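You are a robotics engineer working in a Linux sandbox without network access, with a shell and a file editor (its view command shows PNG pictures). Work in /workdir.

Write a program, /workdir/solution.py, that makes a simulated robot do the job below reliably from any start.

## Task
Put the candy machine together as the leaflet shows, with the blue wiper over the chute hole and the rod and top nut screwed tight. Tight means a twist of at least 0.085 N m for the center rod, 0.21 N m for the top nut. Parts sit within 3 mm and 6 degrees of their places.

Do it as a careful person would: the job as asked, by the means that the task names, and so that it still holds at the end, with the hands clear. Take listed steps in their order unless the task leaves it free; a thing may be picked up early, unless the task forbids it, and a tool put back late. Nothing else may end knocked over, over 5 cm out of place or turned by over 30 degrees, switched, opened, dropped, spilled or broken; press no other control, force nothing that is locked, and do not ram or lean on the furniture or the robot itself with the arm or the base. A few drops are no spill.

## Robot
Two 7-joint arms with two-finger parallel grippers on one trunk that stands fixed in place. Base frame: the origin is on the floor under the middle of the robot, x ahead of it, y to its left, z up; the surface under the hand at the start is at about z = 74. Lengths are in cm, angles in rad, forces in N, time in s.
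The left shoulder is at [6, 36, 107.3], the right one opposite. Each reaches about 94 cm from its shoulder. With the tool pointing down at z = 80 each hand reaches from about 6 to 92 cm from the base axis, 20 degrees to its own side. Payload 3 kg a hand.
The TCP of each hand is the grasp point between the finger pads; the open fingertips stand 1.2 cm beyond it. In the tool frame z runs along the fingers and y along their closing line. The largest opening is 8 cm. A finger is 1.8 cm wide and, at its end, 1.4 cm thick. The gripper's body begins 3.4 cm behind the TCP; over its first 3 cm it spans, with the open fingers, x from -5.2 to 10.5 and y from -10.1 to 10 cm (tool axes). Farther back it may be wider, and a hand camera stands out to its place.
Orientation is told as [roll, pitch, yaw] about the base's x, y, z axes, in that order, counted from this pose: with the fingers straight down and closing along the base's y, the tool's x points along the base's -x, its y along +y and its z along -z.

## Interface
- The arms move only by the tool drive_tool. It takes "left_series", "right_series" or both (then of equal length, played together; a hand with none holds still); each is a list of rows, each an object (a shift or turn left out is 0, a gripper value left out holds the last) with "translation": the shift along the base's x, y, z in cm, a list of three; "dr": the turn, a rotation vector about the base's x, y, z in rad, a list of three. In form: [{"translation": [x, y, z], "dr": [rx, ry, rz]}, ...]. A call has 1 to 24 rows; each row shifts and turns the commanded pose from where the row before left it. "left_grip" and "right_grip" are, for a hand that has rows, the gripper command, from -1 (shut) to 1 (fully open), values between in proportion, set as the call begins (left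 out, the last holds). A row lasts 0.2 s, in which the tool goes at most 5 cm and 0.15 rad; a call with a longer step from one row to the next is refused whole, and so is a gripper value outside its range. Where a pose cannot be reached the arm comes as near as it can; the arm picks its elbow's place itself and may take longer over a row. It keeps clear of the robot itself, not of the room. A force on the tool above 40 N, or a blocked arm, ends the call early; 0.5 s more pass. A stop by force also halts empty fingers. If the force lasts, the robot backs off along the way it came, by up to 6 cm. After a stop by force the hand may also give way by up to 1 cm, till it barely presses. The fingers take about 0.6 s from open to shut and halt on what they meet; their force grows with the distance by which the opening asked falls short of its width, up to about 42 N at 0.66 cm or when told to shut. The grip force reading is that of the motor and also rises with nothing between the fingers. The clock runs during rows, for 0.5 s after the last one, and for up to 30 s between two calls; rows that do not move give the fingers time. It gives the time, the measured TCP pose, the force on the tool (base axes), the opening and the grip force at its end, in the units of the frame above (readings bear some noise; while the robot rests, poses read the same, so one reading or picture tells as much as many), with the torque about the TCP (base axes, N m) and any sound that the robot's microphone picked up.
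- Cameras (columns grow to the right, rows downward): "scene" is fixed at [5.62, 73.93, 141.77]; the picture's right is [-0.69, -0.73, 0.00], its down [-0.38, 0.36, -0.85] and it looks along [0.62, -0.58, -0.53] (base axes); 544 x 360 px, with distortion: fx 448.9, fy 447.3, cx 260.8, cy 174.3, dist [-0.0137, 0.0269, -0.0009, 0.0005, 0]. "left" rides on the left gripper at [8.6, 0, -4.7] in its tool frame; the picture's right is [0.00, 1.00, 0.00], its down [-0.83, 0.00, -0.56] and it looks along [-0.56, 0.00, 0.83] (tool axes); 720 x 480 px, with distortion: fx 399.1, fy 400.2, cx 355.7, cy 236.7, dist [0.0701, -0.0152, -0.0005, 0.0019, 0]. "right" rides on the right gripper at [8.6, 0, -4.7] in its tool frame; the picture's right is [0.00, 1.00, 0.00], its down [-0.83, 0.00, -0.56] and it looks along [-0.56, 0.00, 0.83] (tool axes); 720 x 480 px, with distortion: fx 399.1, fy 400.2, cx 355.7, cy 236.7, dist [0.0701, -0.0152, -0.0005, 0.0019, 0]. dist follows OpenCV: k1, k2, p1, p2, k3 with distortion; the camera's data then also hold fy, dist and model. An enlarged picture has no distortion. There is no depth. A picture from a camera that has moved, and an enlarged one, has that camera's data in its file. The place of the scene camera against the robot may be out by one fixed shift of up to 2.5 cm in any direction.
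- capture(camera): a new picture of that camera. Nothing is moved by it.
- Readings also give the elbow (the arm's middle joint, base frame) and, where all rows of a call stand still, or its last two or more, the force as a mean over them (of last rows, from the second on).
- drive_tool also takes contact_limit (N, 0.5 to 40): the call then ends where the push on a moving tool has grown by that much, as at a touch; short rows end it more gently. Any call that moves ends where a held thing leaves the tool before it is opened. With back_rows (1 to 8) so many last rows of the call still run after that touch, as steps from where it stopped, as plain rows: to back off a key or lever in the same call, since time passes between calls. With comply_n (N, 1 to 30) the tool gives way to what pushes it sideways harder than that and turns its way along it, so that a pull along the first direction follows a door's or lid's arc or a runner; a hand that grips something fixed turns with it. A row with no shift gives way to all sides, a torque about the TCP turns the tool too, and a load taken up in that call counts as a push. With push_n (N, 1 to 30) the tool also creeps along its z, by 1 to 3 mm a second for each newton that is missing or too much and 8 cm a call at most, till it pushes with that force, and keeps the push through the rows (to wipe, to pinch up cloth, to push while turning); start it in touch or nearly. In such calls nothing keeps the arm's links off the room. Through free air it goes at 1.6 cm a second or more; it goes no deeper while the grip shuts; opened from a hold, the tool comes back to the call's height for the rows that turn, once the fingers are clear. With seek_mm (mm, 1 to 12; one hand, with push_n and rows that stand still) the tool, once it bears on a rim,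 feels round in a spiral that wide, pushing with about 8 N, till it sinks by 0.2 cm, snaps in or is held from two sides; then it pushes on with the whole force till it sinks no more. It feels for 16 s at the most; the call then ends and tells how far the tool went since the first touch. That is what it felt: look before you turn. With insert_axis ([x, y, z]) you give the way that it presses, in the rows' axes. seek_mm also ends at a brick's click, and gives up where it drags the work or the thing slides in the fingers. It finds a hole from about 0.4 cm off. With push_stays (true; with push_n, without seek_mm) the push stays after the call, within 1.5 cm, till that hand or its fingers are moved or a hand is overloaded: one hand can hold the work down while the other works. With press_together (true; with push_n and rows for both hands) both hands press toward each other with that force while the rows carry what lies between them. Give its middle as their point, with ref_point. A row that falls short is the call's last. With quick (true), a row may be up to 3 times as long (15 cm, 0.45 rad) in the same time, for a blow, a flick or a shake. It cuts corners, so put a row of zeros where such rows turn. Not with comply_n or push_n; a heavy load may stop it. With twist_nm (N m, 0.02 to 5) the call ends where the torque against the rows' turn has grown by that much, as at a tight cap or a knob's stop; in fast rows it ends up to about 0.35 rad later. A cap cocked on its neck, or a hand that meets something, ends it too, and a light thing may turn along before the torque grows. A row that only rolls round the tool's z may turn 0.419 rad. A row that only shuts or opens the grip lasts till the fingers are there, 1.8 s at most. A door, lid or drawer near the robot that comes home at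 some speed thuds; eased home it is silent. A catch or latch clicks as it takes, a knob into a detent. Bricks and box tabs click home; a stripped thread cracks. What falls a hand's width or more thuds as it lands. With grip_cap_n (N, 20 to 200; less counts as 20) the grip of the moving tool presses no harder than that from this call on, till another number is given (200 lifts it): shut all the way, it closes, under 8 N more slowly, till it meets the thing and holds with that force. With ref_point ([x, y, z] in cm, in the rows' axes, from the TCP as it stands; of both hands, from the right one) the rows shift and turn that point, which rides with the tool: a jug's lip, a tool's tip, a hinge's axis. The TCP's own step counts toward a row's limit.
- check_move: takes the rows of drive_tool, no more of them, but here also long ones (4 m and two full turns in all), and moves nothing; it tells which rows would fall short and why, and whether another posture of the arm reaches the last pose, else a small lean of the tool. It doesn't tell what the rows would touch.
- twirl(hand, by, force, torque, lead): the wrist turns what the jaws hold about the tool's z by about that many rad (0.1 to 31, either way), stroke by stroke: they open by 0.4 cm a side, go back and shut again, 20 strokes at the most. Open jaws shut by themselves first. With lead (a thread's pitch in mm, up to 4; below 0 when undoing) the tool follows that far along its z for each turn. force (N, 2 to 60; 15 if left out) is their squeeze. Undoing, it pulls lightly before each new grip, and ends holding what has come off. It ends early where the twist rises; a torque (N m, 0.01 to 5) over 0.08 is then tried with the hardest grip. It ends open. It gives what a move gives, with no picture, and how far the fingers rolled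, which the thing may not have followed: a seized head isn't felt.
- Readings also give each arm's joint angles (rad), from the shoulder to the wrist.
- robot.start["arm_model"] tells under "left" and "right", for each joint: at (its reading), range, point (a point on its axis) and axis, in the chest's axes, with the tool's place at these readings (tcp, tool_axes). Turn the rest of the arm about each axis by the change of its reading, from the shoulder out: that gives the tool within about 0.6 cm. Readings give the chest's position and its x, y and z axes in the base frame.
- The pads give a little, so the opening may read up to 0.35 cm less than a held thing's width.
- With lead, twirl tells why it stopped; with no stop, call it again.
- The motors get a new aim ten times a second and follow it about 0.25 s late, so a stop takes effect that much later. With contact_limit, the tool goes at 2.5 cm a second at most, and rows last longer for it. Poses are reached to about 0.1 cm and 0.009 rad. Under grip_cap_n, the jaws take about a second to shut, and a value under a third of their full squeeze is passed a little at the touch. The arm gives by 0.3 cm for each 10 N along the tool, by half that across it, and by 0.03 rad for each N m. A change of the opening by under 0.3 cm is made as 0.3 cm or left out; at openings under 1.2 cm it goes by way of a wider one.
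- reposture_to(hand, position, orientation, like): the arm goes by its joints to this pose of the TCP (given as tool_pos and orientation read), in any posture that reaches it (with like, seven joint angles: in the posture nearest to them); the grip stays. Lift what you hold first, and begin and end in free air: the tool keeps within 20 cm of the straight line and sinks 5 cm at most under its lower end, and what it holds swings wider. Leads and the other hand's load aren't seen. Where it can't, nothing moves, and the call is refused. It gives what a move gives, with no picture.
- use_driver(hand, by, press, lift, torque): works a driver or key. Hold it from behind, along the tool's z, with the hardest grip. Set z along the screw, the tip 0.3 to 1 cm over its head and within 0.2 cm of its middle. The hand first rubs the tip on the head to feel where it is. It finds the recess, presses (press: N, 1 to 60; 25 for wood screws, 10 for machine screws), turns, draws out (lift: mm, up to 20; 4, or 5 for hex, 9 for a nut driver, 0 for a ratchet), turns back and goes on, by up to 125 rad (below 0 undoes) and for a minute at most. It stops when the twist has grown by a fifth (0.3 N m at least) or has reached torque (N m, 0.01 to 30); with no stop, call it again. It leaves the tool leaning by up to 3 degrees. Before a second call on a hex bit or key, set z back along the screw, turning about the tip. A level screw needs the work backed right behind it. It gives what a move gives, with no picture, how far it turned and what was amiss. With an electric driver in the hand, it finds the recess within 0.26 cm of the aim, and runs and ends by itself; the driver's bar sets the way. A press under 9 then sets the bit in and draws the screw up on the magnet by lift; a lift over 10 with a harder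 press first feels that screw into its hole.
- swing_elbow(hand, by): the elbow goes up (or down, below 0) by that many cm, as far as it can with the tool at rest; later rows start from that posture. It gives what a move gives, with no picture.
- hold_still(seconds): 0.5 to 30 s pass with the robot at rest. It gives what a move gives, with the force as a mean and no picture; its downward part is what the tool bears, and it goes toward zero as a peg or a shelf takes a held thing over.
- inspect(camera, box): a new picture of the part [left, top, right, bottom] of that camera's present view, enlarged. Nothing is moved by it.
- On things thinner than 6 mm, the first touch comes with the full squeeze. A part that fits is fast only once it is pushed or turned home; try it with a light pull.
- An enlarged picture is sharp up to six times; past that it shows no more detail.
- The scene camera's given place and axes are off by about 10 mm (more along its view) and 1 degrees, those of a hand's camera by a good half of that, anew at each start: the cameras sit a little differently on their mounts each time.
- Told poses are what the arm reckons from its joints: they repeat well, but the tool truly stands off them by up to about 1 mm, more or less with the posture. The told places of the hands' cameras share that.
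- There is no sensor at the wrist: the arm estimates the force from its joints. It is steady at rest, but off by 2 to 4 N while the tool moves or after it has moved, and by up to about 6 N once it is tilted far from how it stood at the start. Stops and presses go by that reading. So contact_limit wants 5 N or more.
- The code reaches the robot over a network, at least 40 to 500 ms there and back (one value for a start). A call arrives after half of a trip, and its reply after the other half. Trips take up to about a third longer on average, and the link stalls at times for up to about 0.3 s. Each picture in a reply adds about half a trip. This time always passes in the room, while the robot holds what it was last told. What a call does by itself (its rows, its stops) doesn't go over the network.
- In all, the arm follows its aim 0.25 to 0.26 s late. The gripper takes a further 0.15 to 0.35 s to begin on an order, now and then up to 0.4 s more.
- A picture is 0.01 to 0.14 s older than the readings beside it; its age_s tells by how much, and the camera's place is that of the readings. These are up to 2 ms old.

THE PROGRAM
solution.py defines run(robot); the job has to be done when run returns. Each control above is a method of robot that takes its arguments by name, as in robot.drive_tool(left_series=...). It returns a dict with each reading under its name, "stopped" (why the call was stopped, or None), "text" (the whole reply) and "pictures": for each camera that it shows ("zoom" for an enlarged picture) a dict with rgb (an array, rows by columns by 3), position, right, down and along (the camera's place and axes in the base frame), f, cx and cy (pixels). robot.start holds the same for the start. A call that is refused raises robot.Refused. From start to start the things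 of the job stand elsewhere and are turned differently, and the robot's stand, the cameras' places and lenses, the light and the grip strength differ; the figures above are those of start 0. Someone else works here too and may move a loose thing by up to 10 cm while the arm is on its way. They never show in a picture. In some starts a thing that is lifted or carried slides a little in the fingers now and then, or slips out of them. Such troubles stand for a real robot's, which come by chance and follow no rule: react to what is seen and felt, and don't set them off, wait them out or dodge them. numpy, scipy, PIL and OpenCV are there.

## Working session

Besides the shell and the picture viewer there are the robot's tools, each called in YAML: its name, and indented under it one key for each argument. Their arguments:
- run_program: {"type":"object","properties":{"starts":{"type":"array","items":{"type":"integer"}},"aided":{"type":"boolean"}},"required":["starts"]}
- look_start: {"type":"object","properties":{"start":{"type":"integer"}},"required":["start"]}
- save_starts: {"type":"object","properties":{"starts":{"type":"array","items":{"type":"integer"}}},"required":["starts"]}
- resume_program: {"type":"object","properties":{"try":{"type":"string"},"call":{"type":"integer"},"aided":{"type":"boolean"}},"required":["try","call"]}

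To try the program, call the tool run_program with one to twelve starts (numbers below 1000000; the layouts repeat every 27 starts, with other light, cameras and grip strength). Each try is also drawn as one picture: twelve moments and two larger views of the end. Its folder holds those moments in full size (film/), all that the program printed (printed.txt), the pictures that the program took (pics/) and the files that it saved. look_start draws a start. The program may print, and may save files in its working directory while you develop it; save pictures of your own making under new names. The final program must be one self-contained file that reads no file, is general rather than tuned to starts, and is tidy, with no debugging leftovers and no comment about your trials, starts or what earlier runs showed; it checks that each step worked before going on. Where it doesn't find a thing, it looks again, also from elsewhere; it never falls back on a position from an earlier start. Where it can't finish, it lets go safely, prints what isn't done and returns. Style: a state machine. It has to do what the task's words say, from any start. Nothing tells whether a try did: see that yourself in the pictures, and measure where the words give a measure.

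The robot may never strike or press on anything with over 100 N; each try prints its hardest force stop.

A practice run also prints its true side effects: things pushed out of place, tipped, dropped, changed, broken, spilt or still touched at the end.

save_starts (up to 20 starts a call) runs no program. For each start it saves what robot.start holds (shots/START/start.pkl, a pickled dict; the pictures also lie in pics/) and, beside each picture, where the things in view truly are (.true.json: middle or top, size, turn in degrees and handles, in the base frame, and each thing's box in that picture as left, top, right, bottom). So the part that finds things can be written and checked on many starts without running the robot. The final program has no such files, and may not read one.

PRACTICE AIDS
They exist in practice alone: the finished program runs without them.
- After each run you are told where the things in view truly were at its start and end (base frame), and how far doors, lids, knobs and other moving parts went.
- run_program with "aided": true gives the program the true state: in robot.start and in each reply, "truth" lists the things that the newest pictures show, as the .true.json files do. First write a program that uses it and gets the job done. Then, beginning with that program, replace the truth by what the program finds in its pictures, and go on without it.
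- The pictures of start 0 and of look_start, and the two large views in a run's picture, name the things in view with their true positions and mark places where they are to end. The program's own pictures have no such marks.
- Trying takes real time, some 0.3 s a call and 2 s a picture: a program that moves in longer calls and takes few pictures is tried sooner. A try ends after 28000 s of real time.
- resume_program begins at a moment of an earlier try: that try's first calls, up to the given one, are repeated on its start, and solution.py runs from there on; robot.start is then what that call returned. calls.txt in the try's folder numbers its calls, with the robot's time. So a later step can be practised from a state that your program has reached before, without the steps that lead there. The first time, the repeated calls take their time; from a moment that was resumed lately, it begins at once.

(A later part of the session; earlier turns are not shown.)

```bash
            return State.FIT if self.failures[part] % 2 and not self.hand.load.under else State.SET_DOWN
        if part.placed:
            return State.CHOOSE
        if part.pose is not None:
            self.last_seen, part.pose = part.middle(), None
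        return State.FIND

    def finish(self):
        """Puts down what is still held, takes the hands away and tells what is not done."""
        worker = self.worker
        for step in (worker.withdraw, lambda hand: hand.load and worker.set_down(hand), worker.park):
            for hand in worker.hands:
                try:
                    step(hand)
                except (Trouble, self.robot.Refused) as trouble:
                    print(f'finish: {trouble}')
        for part in self.room.parts:
            if not part.done():
                print(f'not done: the {part.name} is not {"screwed tight" if part.placed else "in its place"}')
        return State.END


def run(robot):
    Job(robot).run()
EOF
cat > /tmp/t2.py <<'EOF'
from dev import *
for n in range(27):
    room=true_room(n); hands=[Hand(FakeRobot(n),s) for s in ('left','right')]; out=[]
    for p in room.parts:
        G=plan_grasps(hands,room,p)
        if G:
            g=G[0]; H=inverse(p.pose)@g.tool; out.append(f"{p.name[:3]} {g.hand.side[0]}{np.degrees(np.arcsin(H[2,0])):3.0f} {g.cost:4.1f}")
        else: out.append(p.name[:3]+'  NONE    ')
        p.pose=room.machine@p.seat; p.placed=True
        if p.name=='nut': s=plan_strokes(hands,room,p)[0]; out.append(f"{s.hand.side[0]}{np.degrees(lean_of(s.tool@pose(rotation=DOWN))):.0f}/{s.detail}")
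    print('%2d'%n,'|'.join(out),flush=True)
EOF
time tools/py /tmp/t2.py
```

```text
 0 gea l  0  1.5|whe l  0  0.8|wip r-20  0.9|rod r 20  0.4|glo l  0  0.0|lid l  0  0.0|nut  NONE    |l0/24|dis r-30  2.9
 1 gea r 30  2.0|whe r 20  1.3|wip r 20  0.7|rod r 10  0.2|glo r 30  1.3|lid r  0  0.0|nut r 20  0.5|r0/24|dis r-30  5.2
 2 gea r 20  2.4|whe l  0  0.8|wip r-10  1.5|rod r 20  0.4|glo l  0  0.0|lid l  0  0.0|nut  NONE    |l0/24|dis l-30  3.5
 3 gea r 30  2.3|whe l 10  1.0|wip r-20  1.4|rod r 20  0.5|glo l 20  0.5|lid l 10  0.1|nut r 20  0.7|l8/13|dis l-30  3.2
 4 gea r 20  2.7|whe r 20  1.3|wip r 30  1.4|rod r 20  0.5|glo l  0  0.0|lid l-10  0.2|nut l  0  0.0|l0/24|dis l-30  3.7
 5 gea l  0  1.5|whe r 10  1.0|wip r-10  0.4|rod r 10  0.1|glo l 10  0.2|lid l-10  0.2|nut r-10  0.1|l0/24|dis l-30  3.5
 6 gea r-10  2.2|whe r 10  1.1|wip r 20  0.5|rod r 10  0.4|glo l 20  0.6|lid l-10  0.7|nut r 20  0.5|r16/13|dis l-30  3.2
 7 gea r 30  2.4|whe r 20  1.5|wip r 20  0.6|rod r 20  0.5|glo l 20  0.5|lid l 10  0.1|nut r 20  0.6|l8/13|dis l-30  3.1
 8 gea r-10  2.2|whe r-10  1.0|wip r-10  0.3|rod r 10  0.1|glo l 10  0.2|lid l  0  0.1|nut r-10  0.3|l0/24|dis l-30  3.5
 9 gea r 10  1.9|whe r  0  0.8|wip r  0  0.5|rod r 10  0.1|glo l 10  0.2|lid l 10  0.1|nut r 10  0.1|l0/24|dis l-30  3.3
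10 gea l  0  1.5|whe r 20  1.3|wip r 20  0.5|rod r 20  0.4|glo l  0  0.1|lid l  0  0.0|nut l  0  0.0|l0/24|dis l-30  3.5
11 gea r 30  2.1|whe l  0  0.8|wip r 20  0.9|rod r 20  0.4|glo l  0  0.1|lid l  0  0.1|nut l  0  0.2|l0/24|dis l-30  3.5
12 gea l  0  1.8|whe r 20  1.4|wip r 10  0.7|rod r 20  0.4|glo l  0  0.1|lid l  0  0.0|nut l  0  0.0|l0/24|dis r-30  2.9
13 gea l  0  1.7|whe r 30  2.6|wip l 20  1.2|rod r 30  1.1|glo l-10  0.4|lid l 10  0.1|nut r 30  1.1|l0/24|dis r-30  3.3
14 gea l  0  1.5|whe l  0  0.8|wip r 20  0.5|rod r 20  0.5|glo l  0  0.1|lid l  0  0.0|nut r 20  0.6|l0/24|dis r-30  3.1
15 gea l  0  1.5|whe r 10  1.0|wip r-10  0.2|rod r 10  0.1|glo l 10  0.2|lid l  0  0.0|nut r 10  0.1|l0/24|dis r-30  3.7
16 gea r 30  2.1|whe l-10  1.0|wip r 40  2.1|rod r 20  0.5|glo l 20  0.5|lid l-10  0.1|nut r 20  0.7|l8/13|dis l-30  3.5
17 gea r 10  1.9|whe r 10  1.0|wip r-10  0.7|rod r 10  0.1|glo l 10  0.2|lid l  0  0.0|nut r 10  0.1|l0/24|dis r-30  3.2
18 gea l  0  1.5|whe l-10  1.0|wip r-10  0.8|rod r 20  0.4|glo l  0  0.1|lid l  0  0.0|nut r 20  0.5|l0/24|dis l-30  3.6
19 gea r 20  2.1|whe r 20  1.3|wip r-10  2.5|rod r 20  0.5|glo l  0  0.0|lid l  0  0.0|nut l  0  0.0|l0/24|dis l-30  3.6
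20 gea l  0  1.5|whe r-10  1.0|wip r 20  0.7|rod r 10  0.1|glo l 10  0.2|lid l  0  0.0|nut r-10  0.1|l0/24|dis r-30  3.3
21 gea l  0  1.5|whe l  0  0.9|wip r-10  0.6|rod r 20  0.4|glo l  0  0.1|lid l  0  0.0|nut r 20  0.5|l0/24|dis l-30  3.5
22 gea r 20  2.1|whe r 10  1.2|wip r 10  0.3|rod r 10  0.4|glo l 20  0.5|lid l 20  0.5|nut r 20  0.6|r16/13|dis l-30  3.4
23 gea l  0  1.6|whe r  0  0.8|wip r 10  0.2|rod r 10  0.1|glo l-10  0.2|lid l 10  0.1|nut l 10  0.1|l0/24|dis l-30  3.7
24 gea r 20  2.1|whe l  0  0.8|wip r 10  0.7|rod r 20  0.5|glo l  0  0.0|lid l  0  0.0|nut l-10  0.1|l0/24|dis r-30  3.2
25 gea l-10  1.9|whe r 20  1.4|wip r-20  1.4|rod r 20  0.5|glo l 20  0.5|lid l-10  0.1|nut r 20  0.6|l8/13|dis l-30  3.2
26 gea r 10  1.9|whe r 10  1.0|wip l  0  0.0|rod r 10  0.1|glo l 10  0.2|lid l  0  0.1|nut r 10  0.1|l0/24|dis r-30  3.4
real	2m34.054s
user	2m21.923s
sys	0m12.207s
```

```bash
cd /workdir; ls; ls src exp tools runs; wc -l src/*
```

```text
__pycache__
exp
pics
runs
shots
solution.py
src
start0
tools
exp:
common.py
e1.py
e10.py
e2.py
e3.py
e4.py
e5.py
e6.py
e7.py
e8.py
e9.py

runs:
003_start0
004_start0
005_start0
006_start0
006_start11
006_start4
007_start0
008_start0
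008_start1
008_start6
009_start0
009_start1
010_start14
010_start2
010_start20
011_start14
012_start14
013_start14
014_start14
015_start14
016_start14
017_start14
018_start2

src:
a_geometry.py
b_models.py
c_vision.py
d_hand.py
e_room.py
f_plan.py
g_find.py
h_crew.py
i_work.py
j_job.py

tools:
ba0.py
build.sh
cal.pkl
col.py
dev.py
fing.py
fing2.py
fing3.py
geo1.py
geo2.py
geo3.py
lib0.py
py
resume.sh
sheet.py
truth.py
  220 src/a_geometry.py
  185 src/b_models.py
  262 src/c_vision.py
  219 src/d_hand.py
  217 src/e_room.py
  201 src/f_plan.py
  134 src/g_find.py
  133 src/h_crew.py
  200 src/i_work.py
  169 src/j_job.py
 1940 total
```

```bash
cd /workdir; cat src/a_geometry.py src/b_models.py
```

```text
"""Assembles the candy machine of the leaflet with a two-armed robot.

Every part is found by fitting a model of its edges to hand camera pictures. The
same fit tells how a part sits in the fingers and whether it ended in its place.
Lengths are in cm and angles in rad; a pose is a 4 x 4 matrix.
"""
import copy
import itertools
from collections import Counter, namedtuple
from dataclasses import dataclass, replace
from enum import Enum, auto
from functools import cached_property

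import cv2
import numpy as np
from scipy.spatial.transform import Rotation

UP = np.array([0.0, 0.0, 1.0])
rad = np.radians
norm = np.linalg.norm
inverse = np.linalg.inv


# ---------------------------------------------------------------- geometry

def unit(v):
    return v / np.maximum(norm(v, axis=-1, keepdims=True), 1e-9)


def dot(a, b):
    return (a * b).sum(-1)


def turn(vector):
    return Rotation.from_rotvec(vector).as_matrix()


def turn_of(matrix):
    return Rotation.from_matrix(matrix[..., :3, :3]).as_rotvec()


def turn_onto(a, b):
    """The shortest rotation that takes direction a to direction b."""
    axis = np.cross(a, b)
    return turn(unit(axis) * np.arctan2(norm(axis), np.dot(a, b)))


def pose(position=(0, 0, 0), rotation=np.eye(3)):
    T = np.eye(4)
    T[:3, :3], T[:3, 3] = rotation, position
    return T


def spin(angle):
    return pose(rotation=turn(UP * angle))


def lift(height):
    return pose(UP * height)


def apply(T, points):
    return np.asarray(points, float) @ T[:3, :3].T + T[:3, 3]


def shifted(poses, by):
    poses = np.array(poses)
    poses[..., :3, 3] += by
    return poses


def heading(angle):
    return np.array([np.cos(angle), np.sin(angle), 0.0])


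def bearing(v):
    return np.arctan2(v[1], v[0])


def wrap(angle, period=2 * np.pi):
    return (angle + period / 2) % period - period / 2


def angle_between(a, b):
    return np.arctan2(norm(np.cross(a, b)), np.dot(a, b))


def lean_of(T):
    """The angle of a pose's z axis from straight up."""
    return angle_between(T[:3, 2], UP)


def levelled(T, height=0.0):
    """The pose set upright about the point at a height on its axis."""
    return pose(apply(T, height * UP) - height * UP) @ spin(bearing(T[:3, 0]))


def polygon(radius, corners, phase=0.0, centre=(0, 0)):
    a = phase + np.arange(corners) * 2 * np.pi / corners
    return np.c_[np.cos(a), np.sin(a)] * radius + centre


def box(x0, x1, y0, y1):
    return np.array([[x0, y0], [x1, y0], [x1, y1], [x0, y1]], float)


# ---------------------------------------------------------------- shapes

class Region:
    """A filled polygon that answers quickly whether points lie in it."""
    CELL = 0.02

    def __init__(self, outline):
        outline = np.asarray(outline, float)
        self.corner = outline.min(0) - 3 * self.CELL
        cells = (outline - self.corner) / self.CELL
        self.grid = np.zeros(cells.max(0).astype(int)[::-1] + 4, np.uint8)
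        cv2.fillPoly(self.grid, [np.round(cells).astype(np.int32)], 1)

    def holds(self, a, b):
        rows, columns = self.grid.shape
        i = np.clip((b - self.corner[1]) / self.CELL + 0.5, 0, rows - 1).astype(int)
        j = np.clip((a - self.corner[0]) / self.CELL + 0.5, 0, columns - 1).astype(int)
        return self.grid[i, j] > 0


class Shape:
    """A solid round its z axis, with prisms added or cut, and the edges that it shows."""

    def __init__(self, radius, height, profile=None, spacing=0.2, keyed=False):
        self.radius, self.height, self.spacing, self.keyed = radius, height, spacing, keyed
        self.middle = UP * height / 2
        self.clarity = 1.0
        self.lathe = None if profile is None else Region(profile)
        self.prisms, self.blocks = [], []
        self.points, self.tangents = np.zeros((0, 3)), np.zeros((0, 3))
        self.flanks = np.zeros((0, 4))
        self.bulges = []

    def prism(self, outline, z0, z1, solid=True):
        self.prisms.append((Region(outline), z0, z1, solid))
        self.blocks.append([(x, y, z) for x, y in outline for z in (z0, z1)])

    def _edge(self, points, tangents):
        self.points = np.r_[self.points, points]
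        self.tangents = np.r_[self.tangents, tangents]

    def _steps(self, length):
        count = max(1, int(round(length / self.spacing)))
        return (np.arange(count)[:, None] + 0.5) / count

    def line(self, a, b):
        a, b = np.array(a, float), np.array(b, float)
        points = a + self._steps(norm(b - a)) * (b - a)
        self._edge(points, np.tile(unit(b - a), (len(points), 1)))

    def outline(self, corners, z):
        for a, b in zip(corners, np.roll(corners, -1, 0)):
            self.line([*a, z], [*b, z])

    def uprights(self, corners, z0, z1):
        for a in corners:
            self.line([*a, z0], [*a, z1])

    def rim(self, r, z, centre=(0, 0), span=(-np.pi, np.pi)):
        a = span[0] + self._steps(r * (span[1] - span[0]))[:, 0] * (span[1] - span[0])
        c, s = np.cos(a), np.sin(a)
        self._edge(np.c_[centre[0] + r * c, centre[1] + r * s, z + 0 * a], np.c_[-s, c, 0 * a])

    def flank(self, *profile):
        """A round wall, whose outline in a picture depends on the viewpoint."""
        for a, b in itertools.pairwise(np.array(profile, float)):
            points = a + self._steps(norm(b - a)) * (b - a)
            self.flanks = np.r_[self.flanks, np.c_[points, np.tile(unit(b - a), (len(points), 1))]]

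    def bulge(self, radius, half_height, centre, z0, z1):
        """An ellipsoid's wall between the heights z0 and z1."""
        self.bulges.append((np.array([radius, radius, half_height]), UP * centre, z0, z1))

    def edges(self, eye):
        """Points and directions of all edges and outlines as seen from eye."""
        r, z, dr, dz = self.flanks.T
        cosine = (dz * r - dr * (z - eye[2])) / (dz * np.hypot(*eye[:2]) + 1e-9)
        points, tangents = [self.points], [self.tangents]
        seen = abs(cosine) < 0.98
        for side in (1, -1):
            a = bearing(eye) + side * np.arccos(cosine[seen])
            c, s = np.cos(a), np.sin(a)
            points.append(np.c_[r[seen] * c, r[seen] * s, z[seen]])
            tangents.append(np.c_[dr[seen] * c, dr[seen] * s, dz[seen]])
        for axes, centre, z0, z1 in self.bulges:
            to_eye = (eye - centre) / axes
            share = 1 / max(to_eye @ to_eye, 1.01)
            a = 2 * np.pi * self._steps(2 * np.pi * axes[0])
            u, v = turn_onto(UP, unit(to_eye)).T[:2]
            ring = centre + axes * (share * to_eye + np.sqrt(1 - share) * (np.cos(a) * u + np.sin(a) * v))
            kept = (ring[:, 2] > z0) & (ring[:, 2] < z1)
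            points.append(ring[kept])
            tangents.append(unit(axes * (np.cos(a) * v - np.sin(a) * u))[kept])
        points, tangents = np.concatenate(points), np.concatenate(tangents)
        return points, tangents, np.arange(len(points)) >= len(self.points)

    def holds(self, points):
        x, y, z = np.moveaxis(points, -1, 0)
        inside = self.lathe.holds(np.hypot(x, y), z) if self.lathe else np.zeros(z.shape, bool)
        for region, z0, z1, solid in self.prisms:
            inside[(z > z0) & (z < z1) & region.holds(x, y)] = solid
        return inside

    def hides(self, points, eye, start=0.0):
        """Whether the solid lies between the points and the eye (all in its own frame)."""
        rays = unit(eye - points)
        bound = np.hypot(self.radius, self.height / 2)
        closest = ((self.middle - points) * rays).sum(1)
        near = np.maximum(closest - bound, start)
        far = np.maximum(np.minimum(closest + bound, norm(eye - points, axis=1)), near)
        depth = near[:, None] + (far - near)[:, None] * np.linspace(0, 1, 90)
        return self.holds(points[:, None] + depth[..., None] * rays[:, None]).any(1)


# ---------------------------------------------------------------- models of the things

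def turned(profile, rims, flanks, spacing, keyed=False):
    """A shape from its profile, with the indices of its sharp rims and its round walls."""
    profile = np.array(profile, float)
    shape = Shape(*profile.max(0), profile, spacing, keyed)
    for i in rims:
        shape.rim(*profile[i])
    for i in flanks:
        shape.flank(profile[i], profile[i + 1])
    return shape


def hexagon(across_flats):
    return polygon(across_flats / np.sqrt(3), 6)


def square(side):
    return polygon(side / np.sqrt(2), 4, np.pi / 4)


def gear_shape():
    shape = Shape(2.45, 2.8, [(0, 0), (2.2, 0), (2.2, 0.78), (0, 0.78)], 0.12, keyed=True)
    hub = hexagon(2.2)
    shape.prism(hub, 0.7, 2.78)
    shape.prism(polygon(0.55, 24), -1, 4, solid=False)
    shape.uprights(hub, 0.78, 2.78)
    for z in (0.78, 2.78):
        shape.outline(hub, z)
    for z in (0, 2.78):
        shape.rim(0.547, z)
    for a in np.arange(24) * np.pi / 12:
        tooth = box(2.2, 2.44, -0.117, 0.117) @ turn(UP * a)[:2, :2].T
        shape.prism(tooth, 0, 0.78)
        shape.line([*tooth[1], 0], [*tooth[1], 0.78])
        for z in (0, 0.78):
            shape.rim(2.2, z, span=(a + 0.06, a + 0.2))
            for start, end in itertools.pairwise(tooth):
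                shape.line([*start, z], [*end, z])
    return shape


def wheel_shape():
    shape = turned([(0, 0), (4.4, 0), (4.4, 1.1), (1.853, 1.1), (1.853, 2.395), (0, 2.395)],
                   [1, 2, 3, 4], [1, 3], 0.2, keyed=True)
    for centre in polygon(3.095, 6):
        shape.prism(polygon(0.98, 24, 0, centre), -1, 3, solid=False)
        shape.rim(0.977, 0, centre)
        shape.rim(0.977, 1.1, centre)
    shape.spacing = 0.1
    hole = hexagon(2.307)
    shape.prism(hole, -1, 3, solid=False)
    shape.outline(hole, 0)
    shape.outline(hole, 2.395)
    shape.uprights(hole, 0, 2.395)
    return shape


def wiper_shape():
    """The hub stands on the z axis and the fan points along x."""
    shape = turned([(0, 0), (1.3, 0), (1.3, 1.7), (0, 1.7)], [2], [1], 0.1, keyed=True)
    shape.radius = 4.4
    half = 1.043
    shape.prism([(0, 0)] + [4.39 * heading(a)[:2] for a in np.linspace(-half, half, 20)], 0, 0.24)
    shape.prism(square(0.77), -1, 3, solid=False)
    shape.outline(square(0.77), 0)
    shape.outline(square(0.77), 1.7)
    shape.rim(1.3, 0, span=(1.1, 2 * np.pi - 1.1))
    shape.rim(1.3, 0.24, span=(-1, 1))
    shape.spacing = 0.15
    for z in (0, 0.24):
        shape.rim(4.39, z, span=(-half, half))
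        for a in (-half, half):
            shape.line(1.3 * heading(a) + UP * z, 4.39 * heading(a) + UP * z)
    return shape


def rod_shape(foot=0.0):
    profile = [(0, 0), (0.697, 0), (0.697, 1.58), (0.697, 8.58), (0.28, 8.58), (0.28, 10.7), (0.2, 10.9), (0, 10.9)]
    shape = turned(np.add(profile, (0, foot)), [], [1, 2, 4], 0.16)
    shape.spacing = 0.07
    for r, z in ((0.697, 0), (0.697, 1.58), (0.697, 8.58), (0.24, 10.85)):
        shape.rim(r, foot + z)
    return shape


def globe_shape():
    """Clear, so it hides nothing and its edges are faint."""
    shape = Shape(6.6, 11.15, None, 0.25)
    shape.clarity = 0.75
    shape.bulge(6.53, 5.72, 4.41, 1.0, 9.5)
    shape.bulge(6.24, 5.45, 4.41, 1.2, 9.3)
    shape.rim(5.18, 0)
    shape.spacing = 0.14
    for r in (2.39, 2.7):
        shape.rim(r, 11.15)
        shape.flank((r, 9.9), (r, 11.15))
    return shape


def lid_shape():
    shape = turned([(0.357, 0), (2.17, 0), (2.17, 0.59), (2.895, 0.59), (2.895, 1.39), (0.357, 1.595)],
                   [1, 3, 4], [1, 3], 0.14)
    shape.spacing = 0.07
    shape.rim(0.357, 1.595)
    return shape


def nut_shape():
    return turned([(0.3, 0), (0.79, 0), (0.79, 0.63), (1.4, 0.63), (1.4, 1.53), (1.2, 1.99), (0, 2.25), (0, 1.4),
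                   (0.3, 1.4)], [0, 1, 3, 4, 5], [1, 3, 4], 0.08)


def dish_shape():
    return turned([(0, 0), (2.097, 0), (2.097, 0.73), (2.7, 2.0), (2.537, 2.0), (1.89, 0.3), (0, 0.3)],
                  [1, 3, 4, 5], [1, 2], 0.14)


SEAT_X, FLOOR_Z, LEDGE_Z, RIM_Z, SQUARE_Z, POST_Z = 9.41, 6.98, 9.56, 10.1, 11.9, 13.1


def machine_shape():
    """The base stands on the table with its post on the z axis and its chute along x."""
    shape = turned([(0, 0), (6.2, 0), (6.2, 0.95), (5.9, 0.95), (5.4, 7.5), (5.7, LEDGE_Z), (5.7, RIM_Z),
                    (5.284, RIM_Z), (5.284, LEDGE_Z), (4.583, LEDGE_Z), (4.583, FLOOR_Z), (0.5, FLOOR_Z),
                    (0.5, 10.07), (0.3, 10.07), (0.3, POST_Z), (0, POST_Z)], [5, 6, 7, 9], [], 0.25, keyed=True)
    shape.radius = 7.0
    shape.spacing = 0.12
    shape.rim(1.04, FLOOR_Z, (3.1, 0))
    shape.rim(0.506, 10.07)
    shape.flank((0.31, 12.0), (0.31, 12.9))
    shape.prism(square(0.685), 10, SQUARE_Z)
    shape.outline(square(0.685), SQUARE_Z)
    shape.uprights(square(0.685), 10.07, SQUARE_Z)
    shape.prism(box(5, 6.39, -1.6, 1.6), 3.45, 5.49)
    for side in (-1.608, 1.608):
        shape.line([6.39, side, 3.45], [6.39, side, 5.49])
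    for z in (3.45, 5.49):
        shape.line([6.39, -1.608, z], [6.39, 1.608, z])
    shape.spacing = 0.2
    for r in (2.237, 2.597):
        shape.rim(r, 1.306, (SEAT_X, 0))
    shape.rim(3.36, 0.32, (SEAT_X, 0), (-1.2, 1.2))
    return shape


LEAFLET_LEAN, LEAFLET_HALF = rad(30), 21.0


def leaflet_shape():
    """Its foot lies along y, and it faces x."""
    shape = Shape(LEAFLET_HALF, 1.0, None, 0.6, keyed=True)
    top = 29.7 * np.array([-np.sin(LEAFLET_LEAN), 0, np.cos(LEAFLET_LEAN)])
    left, right = np.array([[0, -LEAFLET_HALF, 0.3], [0, LEAFLET_HALF, 0.3]])
    for a, b in itertools.pairwise([left + top, left, right, right + top]):
        shape.line(a, b)
    return shape


def pads_shape(width):
    """The edges of the two dark finger pads in the tool frame, at an opening."""
    shape = Shape(6.0, 0.6, None, 0.05, keyed=True)
    for side in (-1, 1):
        for a, b in (((0.862, 0.949, -0.45), (0.862, 0.949, 0.85)), ((0.89, 0.1, -0.55), (0.89, 0.8, -0.55)),
                     ((-0.89, 0.1, -0.54), (-0.89, 0.72, -0.54)), ((0.72, 0.1, 1.097), (0.72, 0.8, 1.097)),
                     ((0.7, 0.804, -0.583), (-0.7, 0.804, -0.583)), ((-0.35, 0, -0.53), (-0.78, 0, -0.53))):
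            shape.line(*((np.array(p) + [0, width / 2, 0]) * [1, side, 1] for p in (a, b)))
    return shape


def fingers_shape(width):
    """The room that the fingers take up in the tool frame, for what they hide."""
    shape = Shape(width / 2 + 3.5, 1.4)
    shape.middle = np.zeros(3)
    for side in (-1, 1):
        for z0, z1, half, inner, outer in ((-0.65, 1.28, 0.95, -0.04, 1.55), (-1.6, -0.6, 1.05, 0.6, 2.1),
                                           (-3.5, -1.6, 1.15, 0.6, 2.9)):
            shape.prism(box(-half, half, side * (width / 2 + inner), side * (width / 2 + outer)), z0, z1)
    return shape


MACHINE = machine_shape()
FITTED_ROD = rod_shape(SQUARE_Z)
```

```bash
cd /workdir; cat src/c_vision.py
```

```text
# ---------------------------------------------------------------- fitting shapes to pictures

Fit = namedtuple('Fit', 'pose support')
Sight = namedtuple('Sight', 'points tangents')


class View:
    """A picture without distortion, its camera's pose, and what may stand in the way."""
    DIRECTIONS = 8

    def __init__(self, picture, camera, screens=()):
        rgb = picture['rgb']
        self.filled = np.ones(rgb.shape[:2], np.float32)
        self.f, self.centre = picture['f'], np.array([picture['cx'], picture['cy']])
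        if 'dist' in picture:
            lens = np.array([[self.f, 0, picture['cx']], [0, picture['fy'], picture['cy']], [0, 0, 1]])
            ideal = lens.copy()
            ideal[1, 1] = self.f
            rgb, self.filled = (cv2.undistort(layer, lens, np.array(picture['dist']), None, ideal)
                                for layer in (rgb, self.filled))
        self.rgb = rgb
        self.size = np.array(rgb.shape[1::-1])
        self.camera, self.eye = camera, camera[:3, 3]
        self.screens = list(screens)
        self._blurred, self._fields = {}, {}

    def project(self, points):
        local = (points - self.eye) @ self.camera[:3, :3]
        return self.f * local[..., :2] / np.maximum(local[..., 2:], 0.5) + self.centre

    def rays(self, pixels):
        xy = (np.asarray(pixels, float) - self.centre) / self.f
        return unit(np.concatenate([xy, np.ones_like(xy[..., :1])], -1) @ self.camera[:3, :3].T)

    def at_height(self, pixels, z):
        rays = self.rays(pixels)
        return self.eye + rays * (z - self.eye[2]) / np.minimum(rays[..., 2:], -1e-3)

    def scale(self, point):
        """Pixels per cm at a point."""
        return self.f / max((point - self.eye) @ self.camera[:3, 2], 2.0)

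    def contains(self, pixels, margin=4):
        return ((pixels > margin) & (pixels < self.size - 1 - margin)).all(-1)

    def free(self, hulls=()):
        """1 where the picture shows the room; 0 on the fingers, on the hulls and beyond its border."""
        free = (self.filled > 0.99).astype(np.float32)
        fingers = [apply(place, corners) for shape, place in self.screens[:1] for corners in shape.blocks]
        for corners in [*fingers, *hulls]:
            cv2.fillConvexPoly(free, cv2.convexHull(self.project(corners).astype(np.int32)), 0)
        return cv2.erode(free, np.ones((7, 7), np.uint8), borderValue=0)

    @cached_property
    def tones(self):
        """Redness, blueness and brightness as logarithms, against those of the wood in the picture."""
        red, green, blue = np.moveaxis(np.log(cv2.GaussianBlur(self.rgb.astype(np.float32), (0, 0), 0.8) + 4), -1, 0)
        tones = np.stack([red - green, blue - green, green], -1)
        sample = tones[::6, ::6][self.free()[::6, ::6] > 0]
        yellowness = sample[:, 0].clip(max=0.3) - sample[:, 1]
        return tones - np.median(sample[yellowness > np.percentile(yellowness, 80) - 0.2], 0)

    def blurred(self, sigma):
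        """The picture on a tone scale that favours dark areas, and its gradient noise."""
        step = max(0, round(2 * np.log2(sigma / 0.8)))
        if step not in self._blurred:
            tones = np.log(self.rgb.astype(np.float32) + 24)
            tones = cv2.GaussianBlur(tones, (0, 0), 0.8 * 2 ** (step / 2))
            noise = np.median(norm(tones[1::3, ::3][:100] - tones[::3, ::3][:100], axis=-1))
            self._blurred[step] = tones, noise + 2e-4
        return self._blurred[step]

    def edge_field(self, slack):
        """For each direction and place, how clear an edge lies within slack pixels."""
        step = max(0, round(np.log2(slack / 1.5)))
        if step not in self._fields:
            shrink = 2 ** max(0, step - 1)
            tones, noise = self.blurred(max(1.1, 0.5 * shrink))
            gx, gy = (cv2.Sobel(tones, cv2.CV_32F, *d) / 8 for d in ((1, 0), (0, 1)))
            xx, yy, xy = (gx * gx).sum(-1), (gy * gy).sum(-1), (gx * gy).sum(-1)
            layers = []
            for a in np.arange(self.DIRECTIONS) * np.pi / self.DIRECTIONS:
                c, s = np.cos(a), np.sin(a)
                across = np.sqrt(abs(s * s * xx + c * c * yy - 2 * c * s * xy))
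                along = np.sqrt(abs(c * c * xx + s * s * yy + 2 * c * s * xy))
                edge = np.maximum(across - 1.2 * along - noise, 0).astype(np.float32)
                edge = cv2.dilate(edge / (edge + 5 * noise), np.ones((shrink + 1,) * 2, np.uint8))
                edge = cv2.GaussianBlur(edge[::shrink, ::shrink], (0, 0), 1.2 if step else 0.7)
                layers.append(edge - 0.5 * cv2.blur(edge, (15, 15)))
            self._fields[step] = np.stack(layers), shrink
        return self._fields[step]

    def sight(self, shape, T):
        """The edge points of a shape at pose T that this view should show."""
        eye = apply(inverse(T), self.eye)
        points, tangents, smooth = shape.edges(eye)
        world = apply(T, points)
        seen = self.contains(self.project(world))
        seen &= norm(np.cross(unit(points - eye), tangents), axis=1) > 0.25
        outward = unit(points * [1, 1, 0]) * np.where(smooth, 0.06, 0.0)[:, None]
        seen[seen] = ~shape.hides((points + outward)[seen], eye, 0.12)
        for other, place in self.screens:
            into = inverse(place)
            seen[seen] = ~other.hides(apply(into, world[seen]), apply(into, self.eye), 0.05)
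        return Sight(points[seen], tangents[seen])

    def edges_near(self, pixels, normals, reach):
        """Offsets and strengths of the three best edges across each point."""
        step = max(0.5, reach / 9)
        tones, noise = self.blurred(max(0.8, 0.9 * step))
        offsets = np.arange(-11, 12) * step
        tangents = normals[:, ::-1] * [1, -1]
        lines = []
        for side in (-1.5, 0, 1.5):
            at = pixels[:, None] + offsets[:, None] * normals[:, None] + side * max(step, 1) * tangents[:, None]
            lines.append(cv2.remap(tones, at.astype(np.float32), None, cv2.INTER_CUBIC, None, cv2.BORDER_REPLICATE))
        mean = sum(lines) / 3
        slope = norm(mean[:, 2:] - mean[:, :-2], axis=-1) / (2 * step)
        sideways = norm(lines[2] - lines[0], axis=-1)[:, 2:-2] / (3 * max(step, 1))
        before, here, after = slope[:, :-2], slope[:, 1:-1], slope[:, 2:]
        peak = (here > before) & (here >= after) & (here > 1.8 * noise) & (sideways < 0.6 * here)
        place = offsets[2:-2] + step * 0.5 * (before - after) / np.minimum(before - 2 * here + after, -1e-9)
        strength = np.where(peak, here / (here + 8 * noise), 0)
        best = np.argsort(-strength, 1)[:, :3]
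        return np.take_along_axis(place, best, 1), np.take_along_axis(strength, best, 1)


def picture_normals(view, points, tangents):
    pixels = view.project(points)
    return pixels, unit(view.project(points + 0.01 * tangents) - pixels)[:, ::-1] * [1, -1]


def nudged(T, steps, pivot):
    """Poses moved by steps (shift, then rotation vector) about a point of their own."""
    T = np.broadcast_to(T, steps.shape[:-1] + (4, 4))
    moved = T.copy()
    moved[..., :3, :3] = turn(steps[..., 3:]) @ T[..., :3, :3]
    moved[..., :3, 3] += steps[..., :3] + (T[..., :3, :3] - moved[..., :3, :3]) @ pivot
    return moved


def paired(shapes, views):
    """Each view with its shape; shapes is one for all views, or a list."""
    return list(zip(shapes if isinstance(shapes, list) else itertools.repeat(shapes), views))


def support(shapes, T, views, tolerance=0.04):
    """The share of the edges that should show at this pose and do."""
    found = []
    for shape, view in paired(shapes, views):
        sight = view.sight(shape, T)
        if len(sight.points):
            pixels, normals = picture_normals(view, apply(T, sight.points), sight.tangents @ T[:3, :3].T)
            limit = max(1.0, tolerance * view.scale(apply(T, shape.middle)))
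            offsets, strengths = view.edges_near(pixels, normals, 3 * limit)
            found.append((np.minimum(2.5 * strengths, 1) * np.exp(-0.5 * (offsets / limit) ** 2)).max(1))
    return float(np.concatenate(found).sum() / (sum(map(len, found)) + 8)) / shape.clarity if found else 0.0


def refine(shapes, T, views, reaches=(0.3, 0.15, 0.08), spread=(2, 2, 2, 1, 1, 1), axes=np.eye(3), anchor=None):
    """Moves a pose till its edges lie on those in the views.

    spread tells how far the shifts along the axes and the turns about them may
    plausibly stray from the anchor pose.
    """
    anchor = T if anchor is None else anchor
    stiffness = np.kron(np.eye(2), axes.T) / np.maximum(spread, 1e-4)[:, None]
    for reach in reaches:
        matches = []
        for shape, view in paired(shapes, views):
            sight = view.sight(shape, T)
            if len(sight.points):
                pixels, normals = picture_normals(view, apply(T, sight.points), sight.tangents @ T[:3, :3].T)
                span = max(3.0, reach * view.scale(apply(T, shape.middle)))
                matches.append((view, sight.points, pixels, normals, span, *view.edges_near(pixels, normals, span)))
        for width in (0.7, 0.5, 0.35, 0.25, 0.18):
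            pivot = apply(T, shape.middle)
            rows = [stiffness]
            errors = [stiffness @ np.r_[apply(anchor, shape.middle) - pivot, turn_of(anchor @ inverse(T))]]
            for view, points, pixels, normals, span, offsets, strengths in matches:
                world = apply(T, points)
                now = view.project(world)
                gaps = offsets - ((now - pixels) * normals).sum(1, keepdims=True)
                weights = strengths / (1 + (gaps / (width * span)) ** 2) ** 2
                pick = np.arange(len(gaps)), weights.argmax(1)
                weight = np.sqrt(weights[pick]) / (width * span)
                slope = np.stack([((view.project(world + 1e-3 * d) - now) * normals).sum(1) for d in np.eye(3)], 1) / 1e-3
                rows.append(np.c_[slope, np.cross(world - pivot, slope)] * weight[:, None])
                errors.append(gaps[pick] * weight)
            step = np.linalg.lstsq(np.concatenate(rows), np.concatenate(errors), rcond=None)[0]
            T = nudged(T, step, shape.middle)
    return Fit(T, support(shapes, T, views))


def likeness(shape, poses, sights, slack):
    """A quick, blurred measure of edge support for many poses at once."""
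    total, count = np.zeros(len(poses)), 8
    for view, sight in sights:
        field, shrink = view.edge_field(slack * view.scale(apply(poses[0], shape.middle)))
        keep = np.linspace(0, len(sight.points) - 1, min(len(sight.points), 130)).astype(int)
        rotations = poses[:, :3, :3].transpose(0, 2, 1)
        world = sight.points[keep] @ rotations + poses[:, None, :3, 3]
        pixels = view.project(world)
        ahead = view.project(world + 0.02 * sight.tangents[keep] @ rotations) - pixels
        layer = np.round(np.arctan2(ahead[..., 1], ahead[..., 0]) * len(field) / np.pi).astype(int) % len(field)
        u, v = np.moveaxis(np.clip(np.round(pixels / shrink), 0, np.array(field.shape[:0:-1]) - 1).astype(int), -1, 0)
        total += (field[layer, v, u] * view.contains(pixels)).sum(1)
        count += len(keep)
    return total / count


def scatter(shape, guess, spread, samples, axes):
    """Poses within a spread of shifts and turns; the last turn is about the shape's own axis."""
    steps = np.random.default_rng(0).uniform(-1, 1, (samples, 6)) * spread
    steps[0] = 0
    poses = nudged(guess, steps * [1, 1, 1, 1, 1, 0] @ np.kron(np.eye(2), axes.T), shape.middle)
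    poses[:, :3, :3] = poses[:, :3, :3] @ turn(steps[:, 5:] * UP)
    return poses


def search(shape, guess, views, spread, samples=2500, keep=3, grain=1.0, axes=np.eye(3)):
    """The best fit within about the given spread of a guessed pose."""
    chance = np.random.default_rng(0)
    spread = np.array(spread, float)
    poses = scatter(shape, guess, spread, samples, axes)
    sights = [(view, view.sight(shape, guess)) for view in views]
    lever = np.array([1, 1, 1] + [1 / shape.radius] * 3)
    for slack in grain * np.array([0.35, 0.2, 0.1]):
        leaders = distinct(shape, poses, likeness(shape, poses, sights, slack), 12, 1.5 * slack)
        steps = chance.normal(size=(len(leaders), 90, 6)) * np.minimum(0.6 * slack * lever, spread / 2)
        steps[:, 0] = 0
        poses = nudged(np.repeat(leaders, 90, 0), steps.reshape(-1, 6) @ np.kron(np.eye(2), axes.T), shape.middle)
    leaders = distinct(shape, poses, likeness(shape, poses, sights, 0.08 * grain), keep, 0.25 * grain)
    reaches = grain * np.array([0.3, 0.15, 0.08])
    return best_fit(refine(shape, T, views, reaches, spread, axes) for T in leaders)


def search_among(shape, guesses, views, spread, samples=2500):
    """The best fit round the likeliest of several guesses."""
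    def promise(guess):
        sights = [(view, view.sight(shape, guess)) for view in views]
        return likeness(shape, scatter(shape, guess, np.array(spread), 700, np.eye(3)), sights, 0.35).max()

    likeliest = sorted(guesses, key=promise)[-3:] if len(guesses) > 3 else guesses
    return best_fit(search(shape, guess, views, spread, samples, 2) for guess in likeliest)


def best_fit(fits):
    return max(fits, key=lambda fit: fit.support)


def distinct(shape, poses, scores, count, apart):
    """The best poses that differ from one another by more than apart (cm, at the rim)."""
    marks = (poses[:, :3] @ np.array([[0, 0, shape.radius], [0, 0, 0], [0, shape.height, 0], [1, 1, 1]]))
    marks[:, :, 2] *= shape.keyed
    chosen, scores = [], scores.copy()
    while len(chosen) < count and np.isfinite(scores.max()):
        chosen.append(scores.argmax())
        scores[norm(marks - marks[chosen[-1]], axis=1).max(1) < apart] = -np.inf
    return poses[chosen]
```

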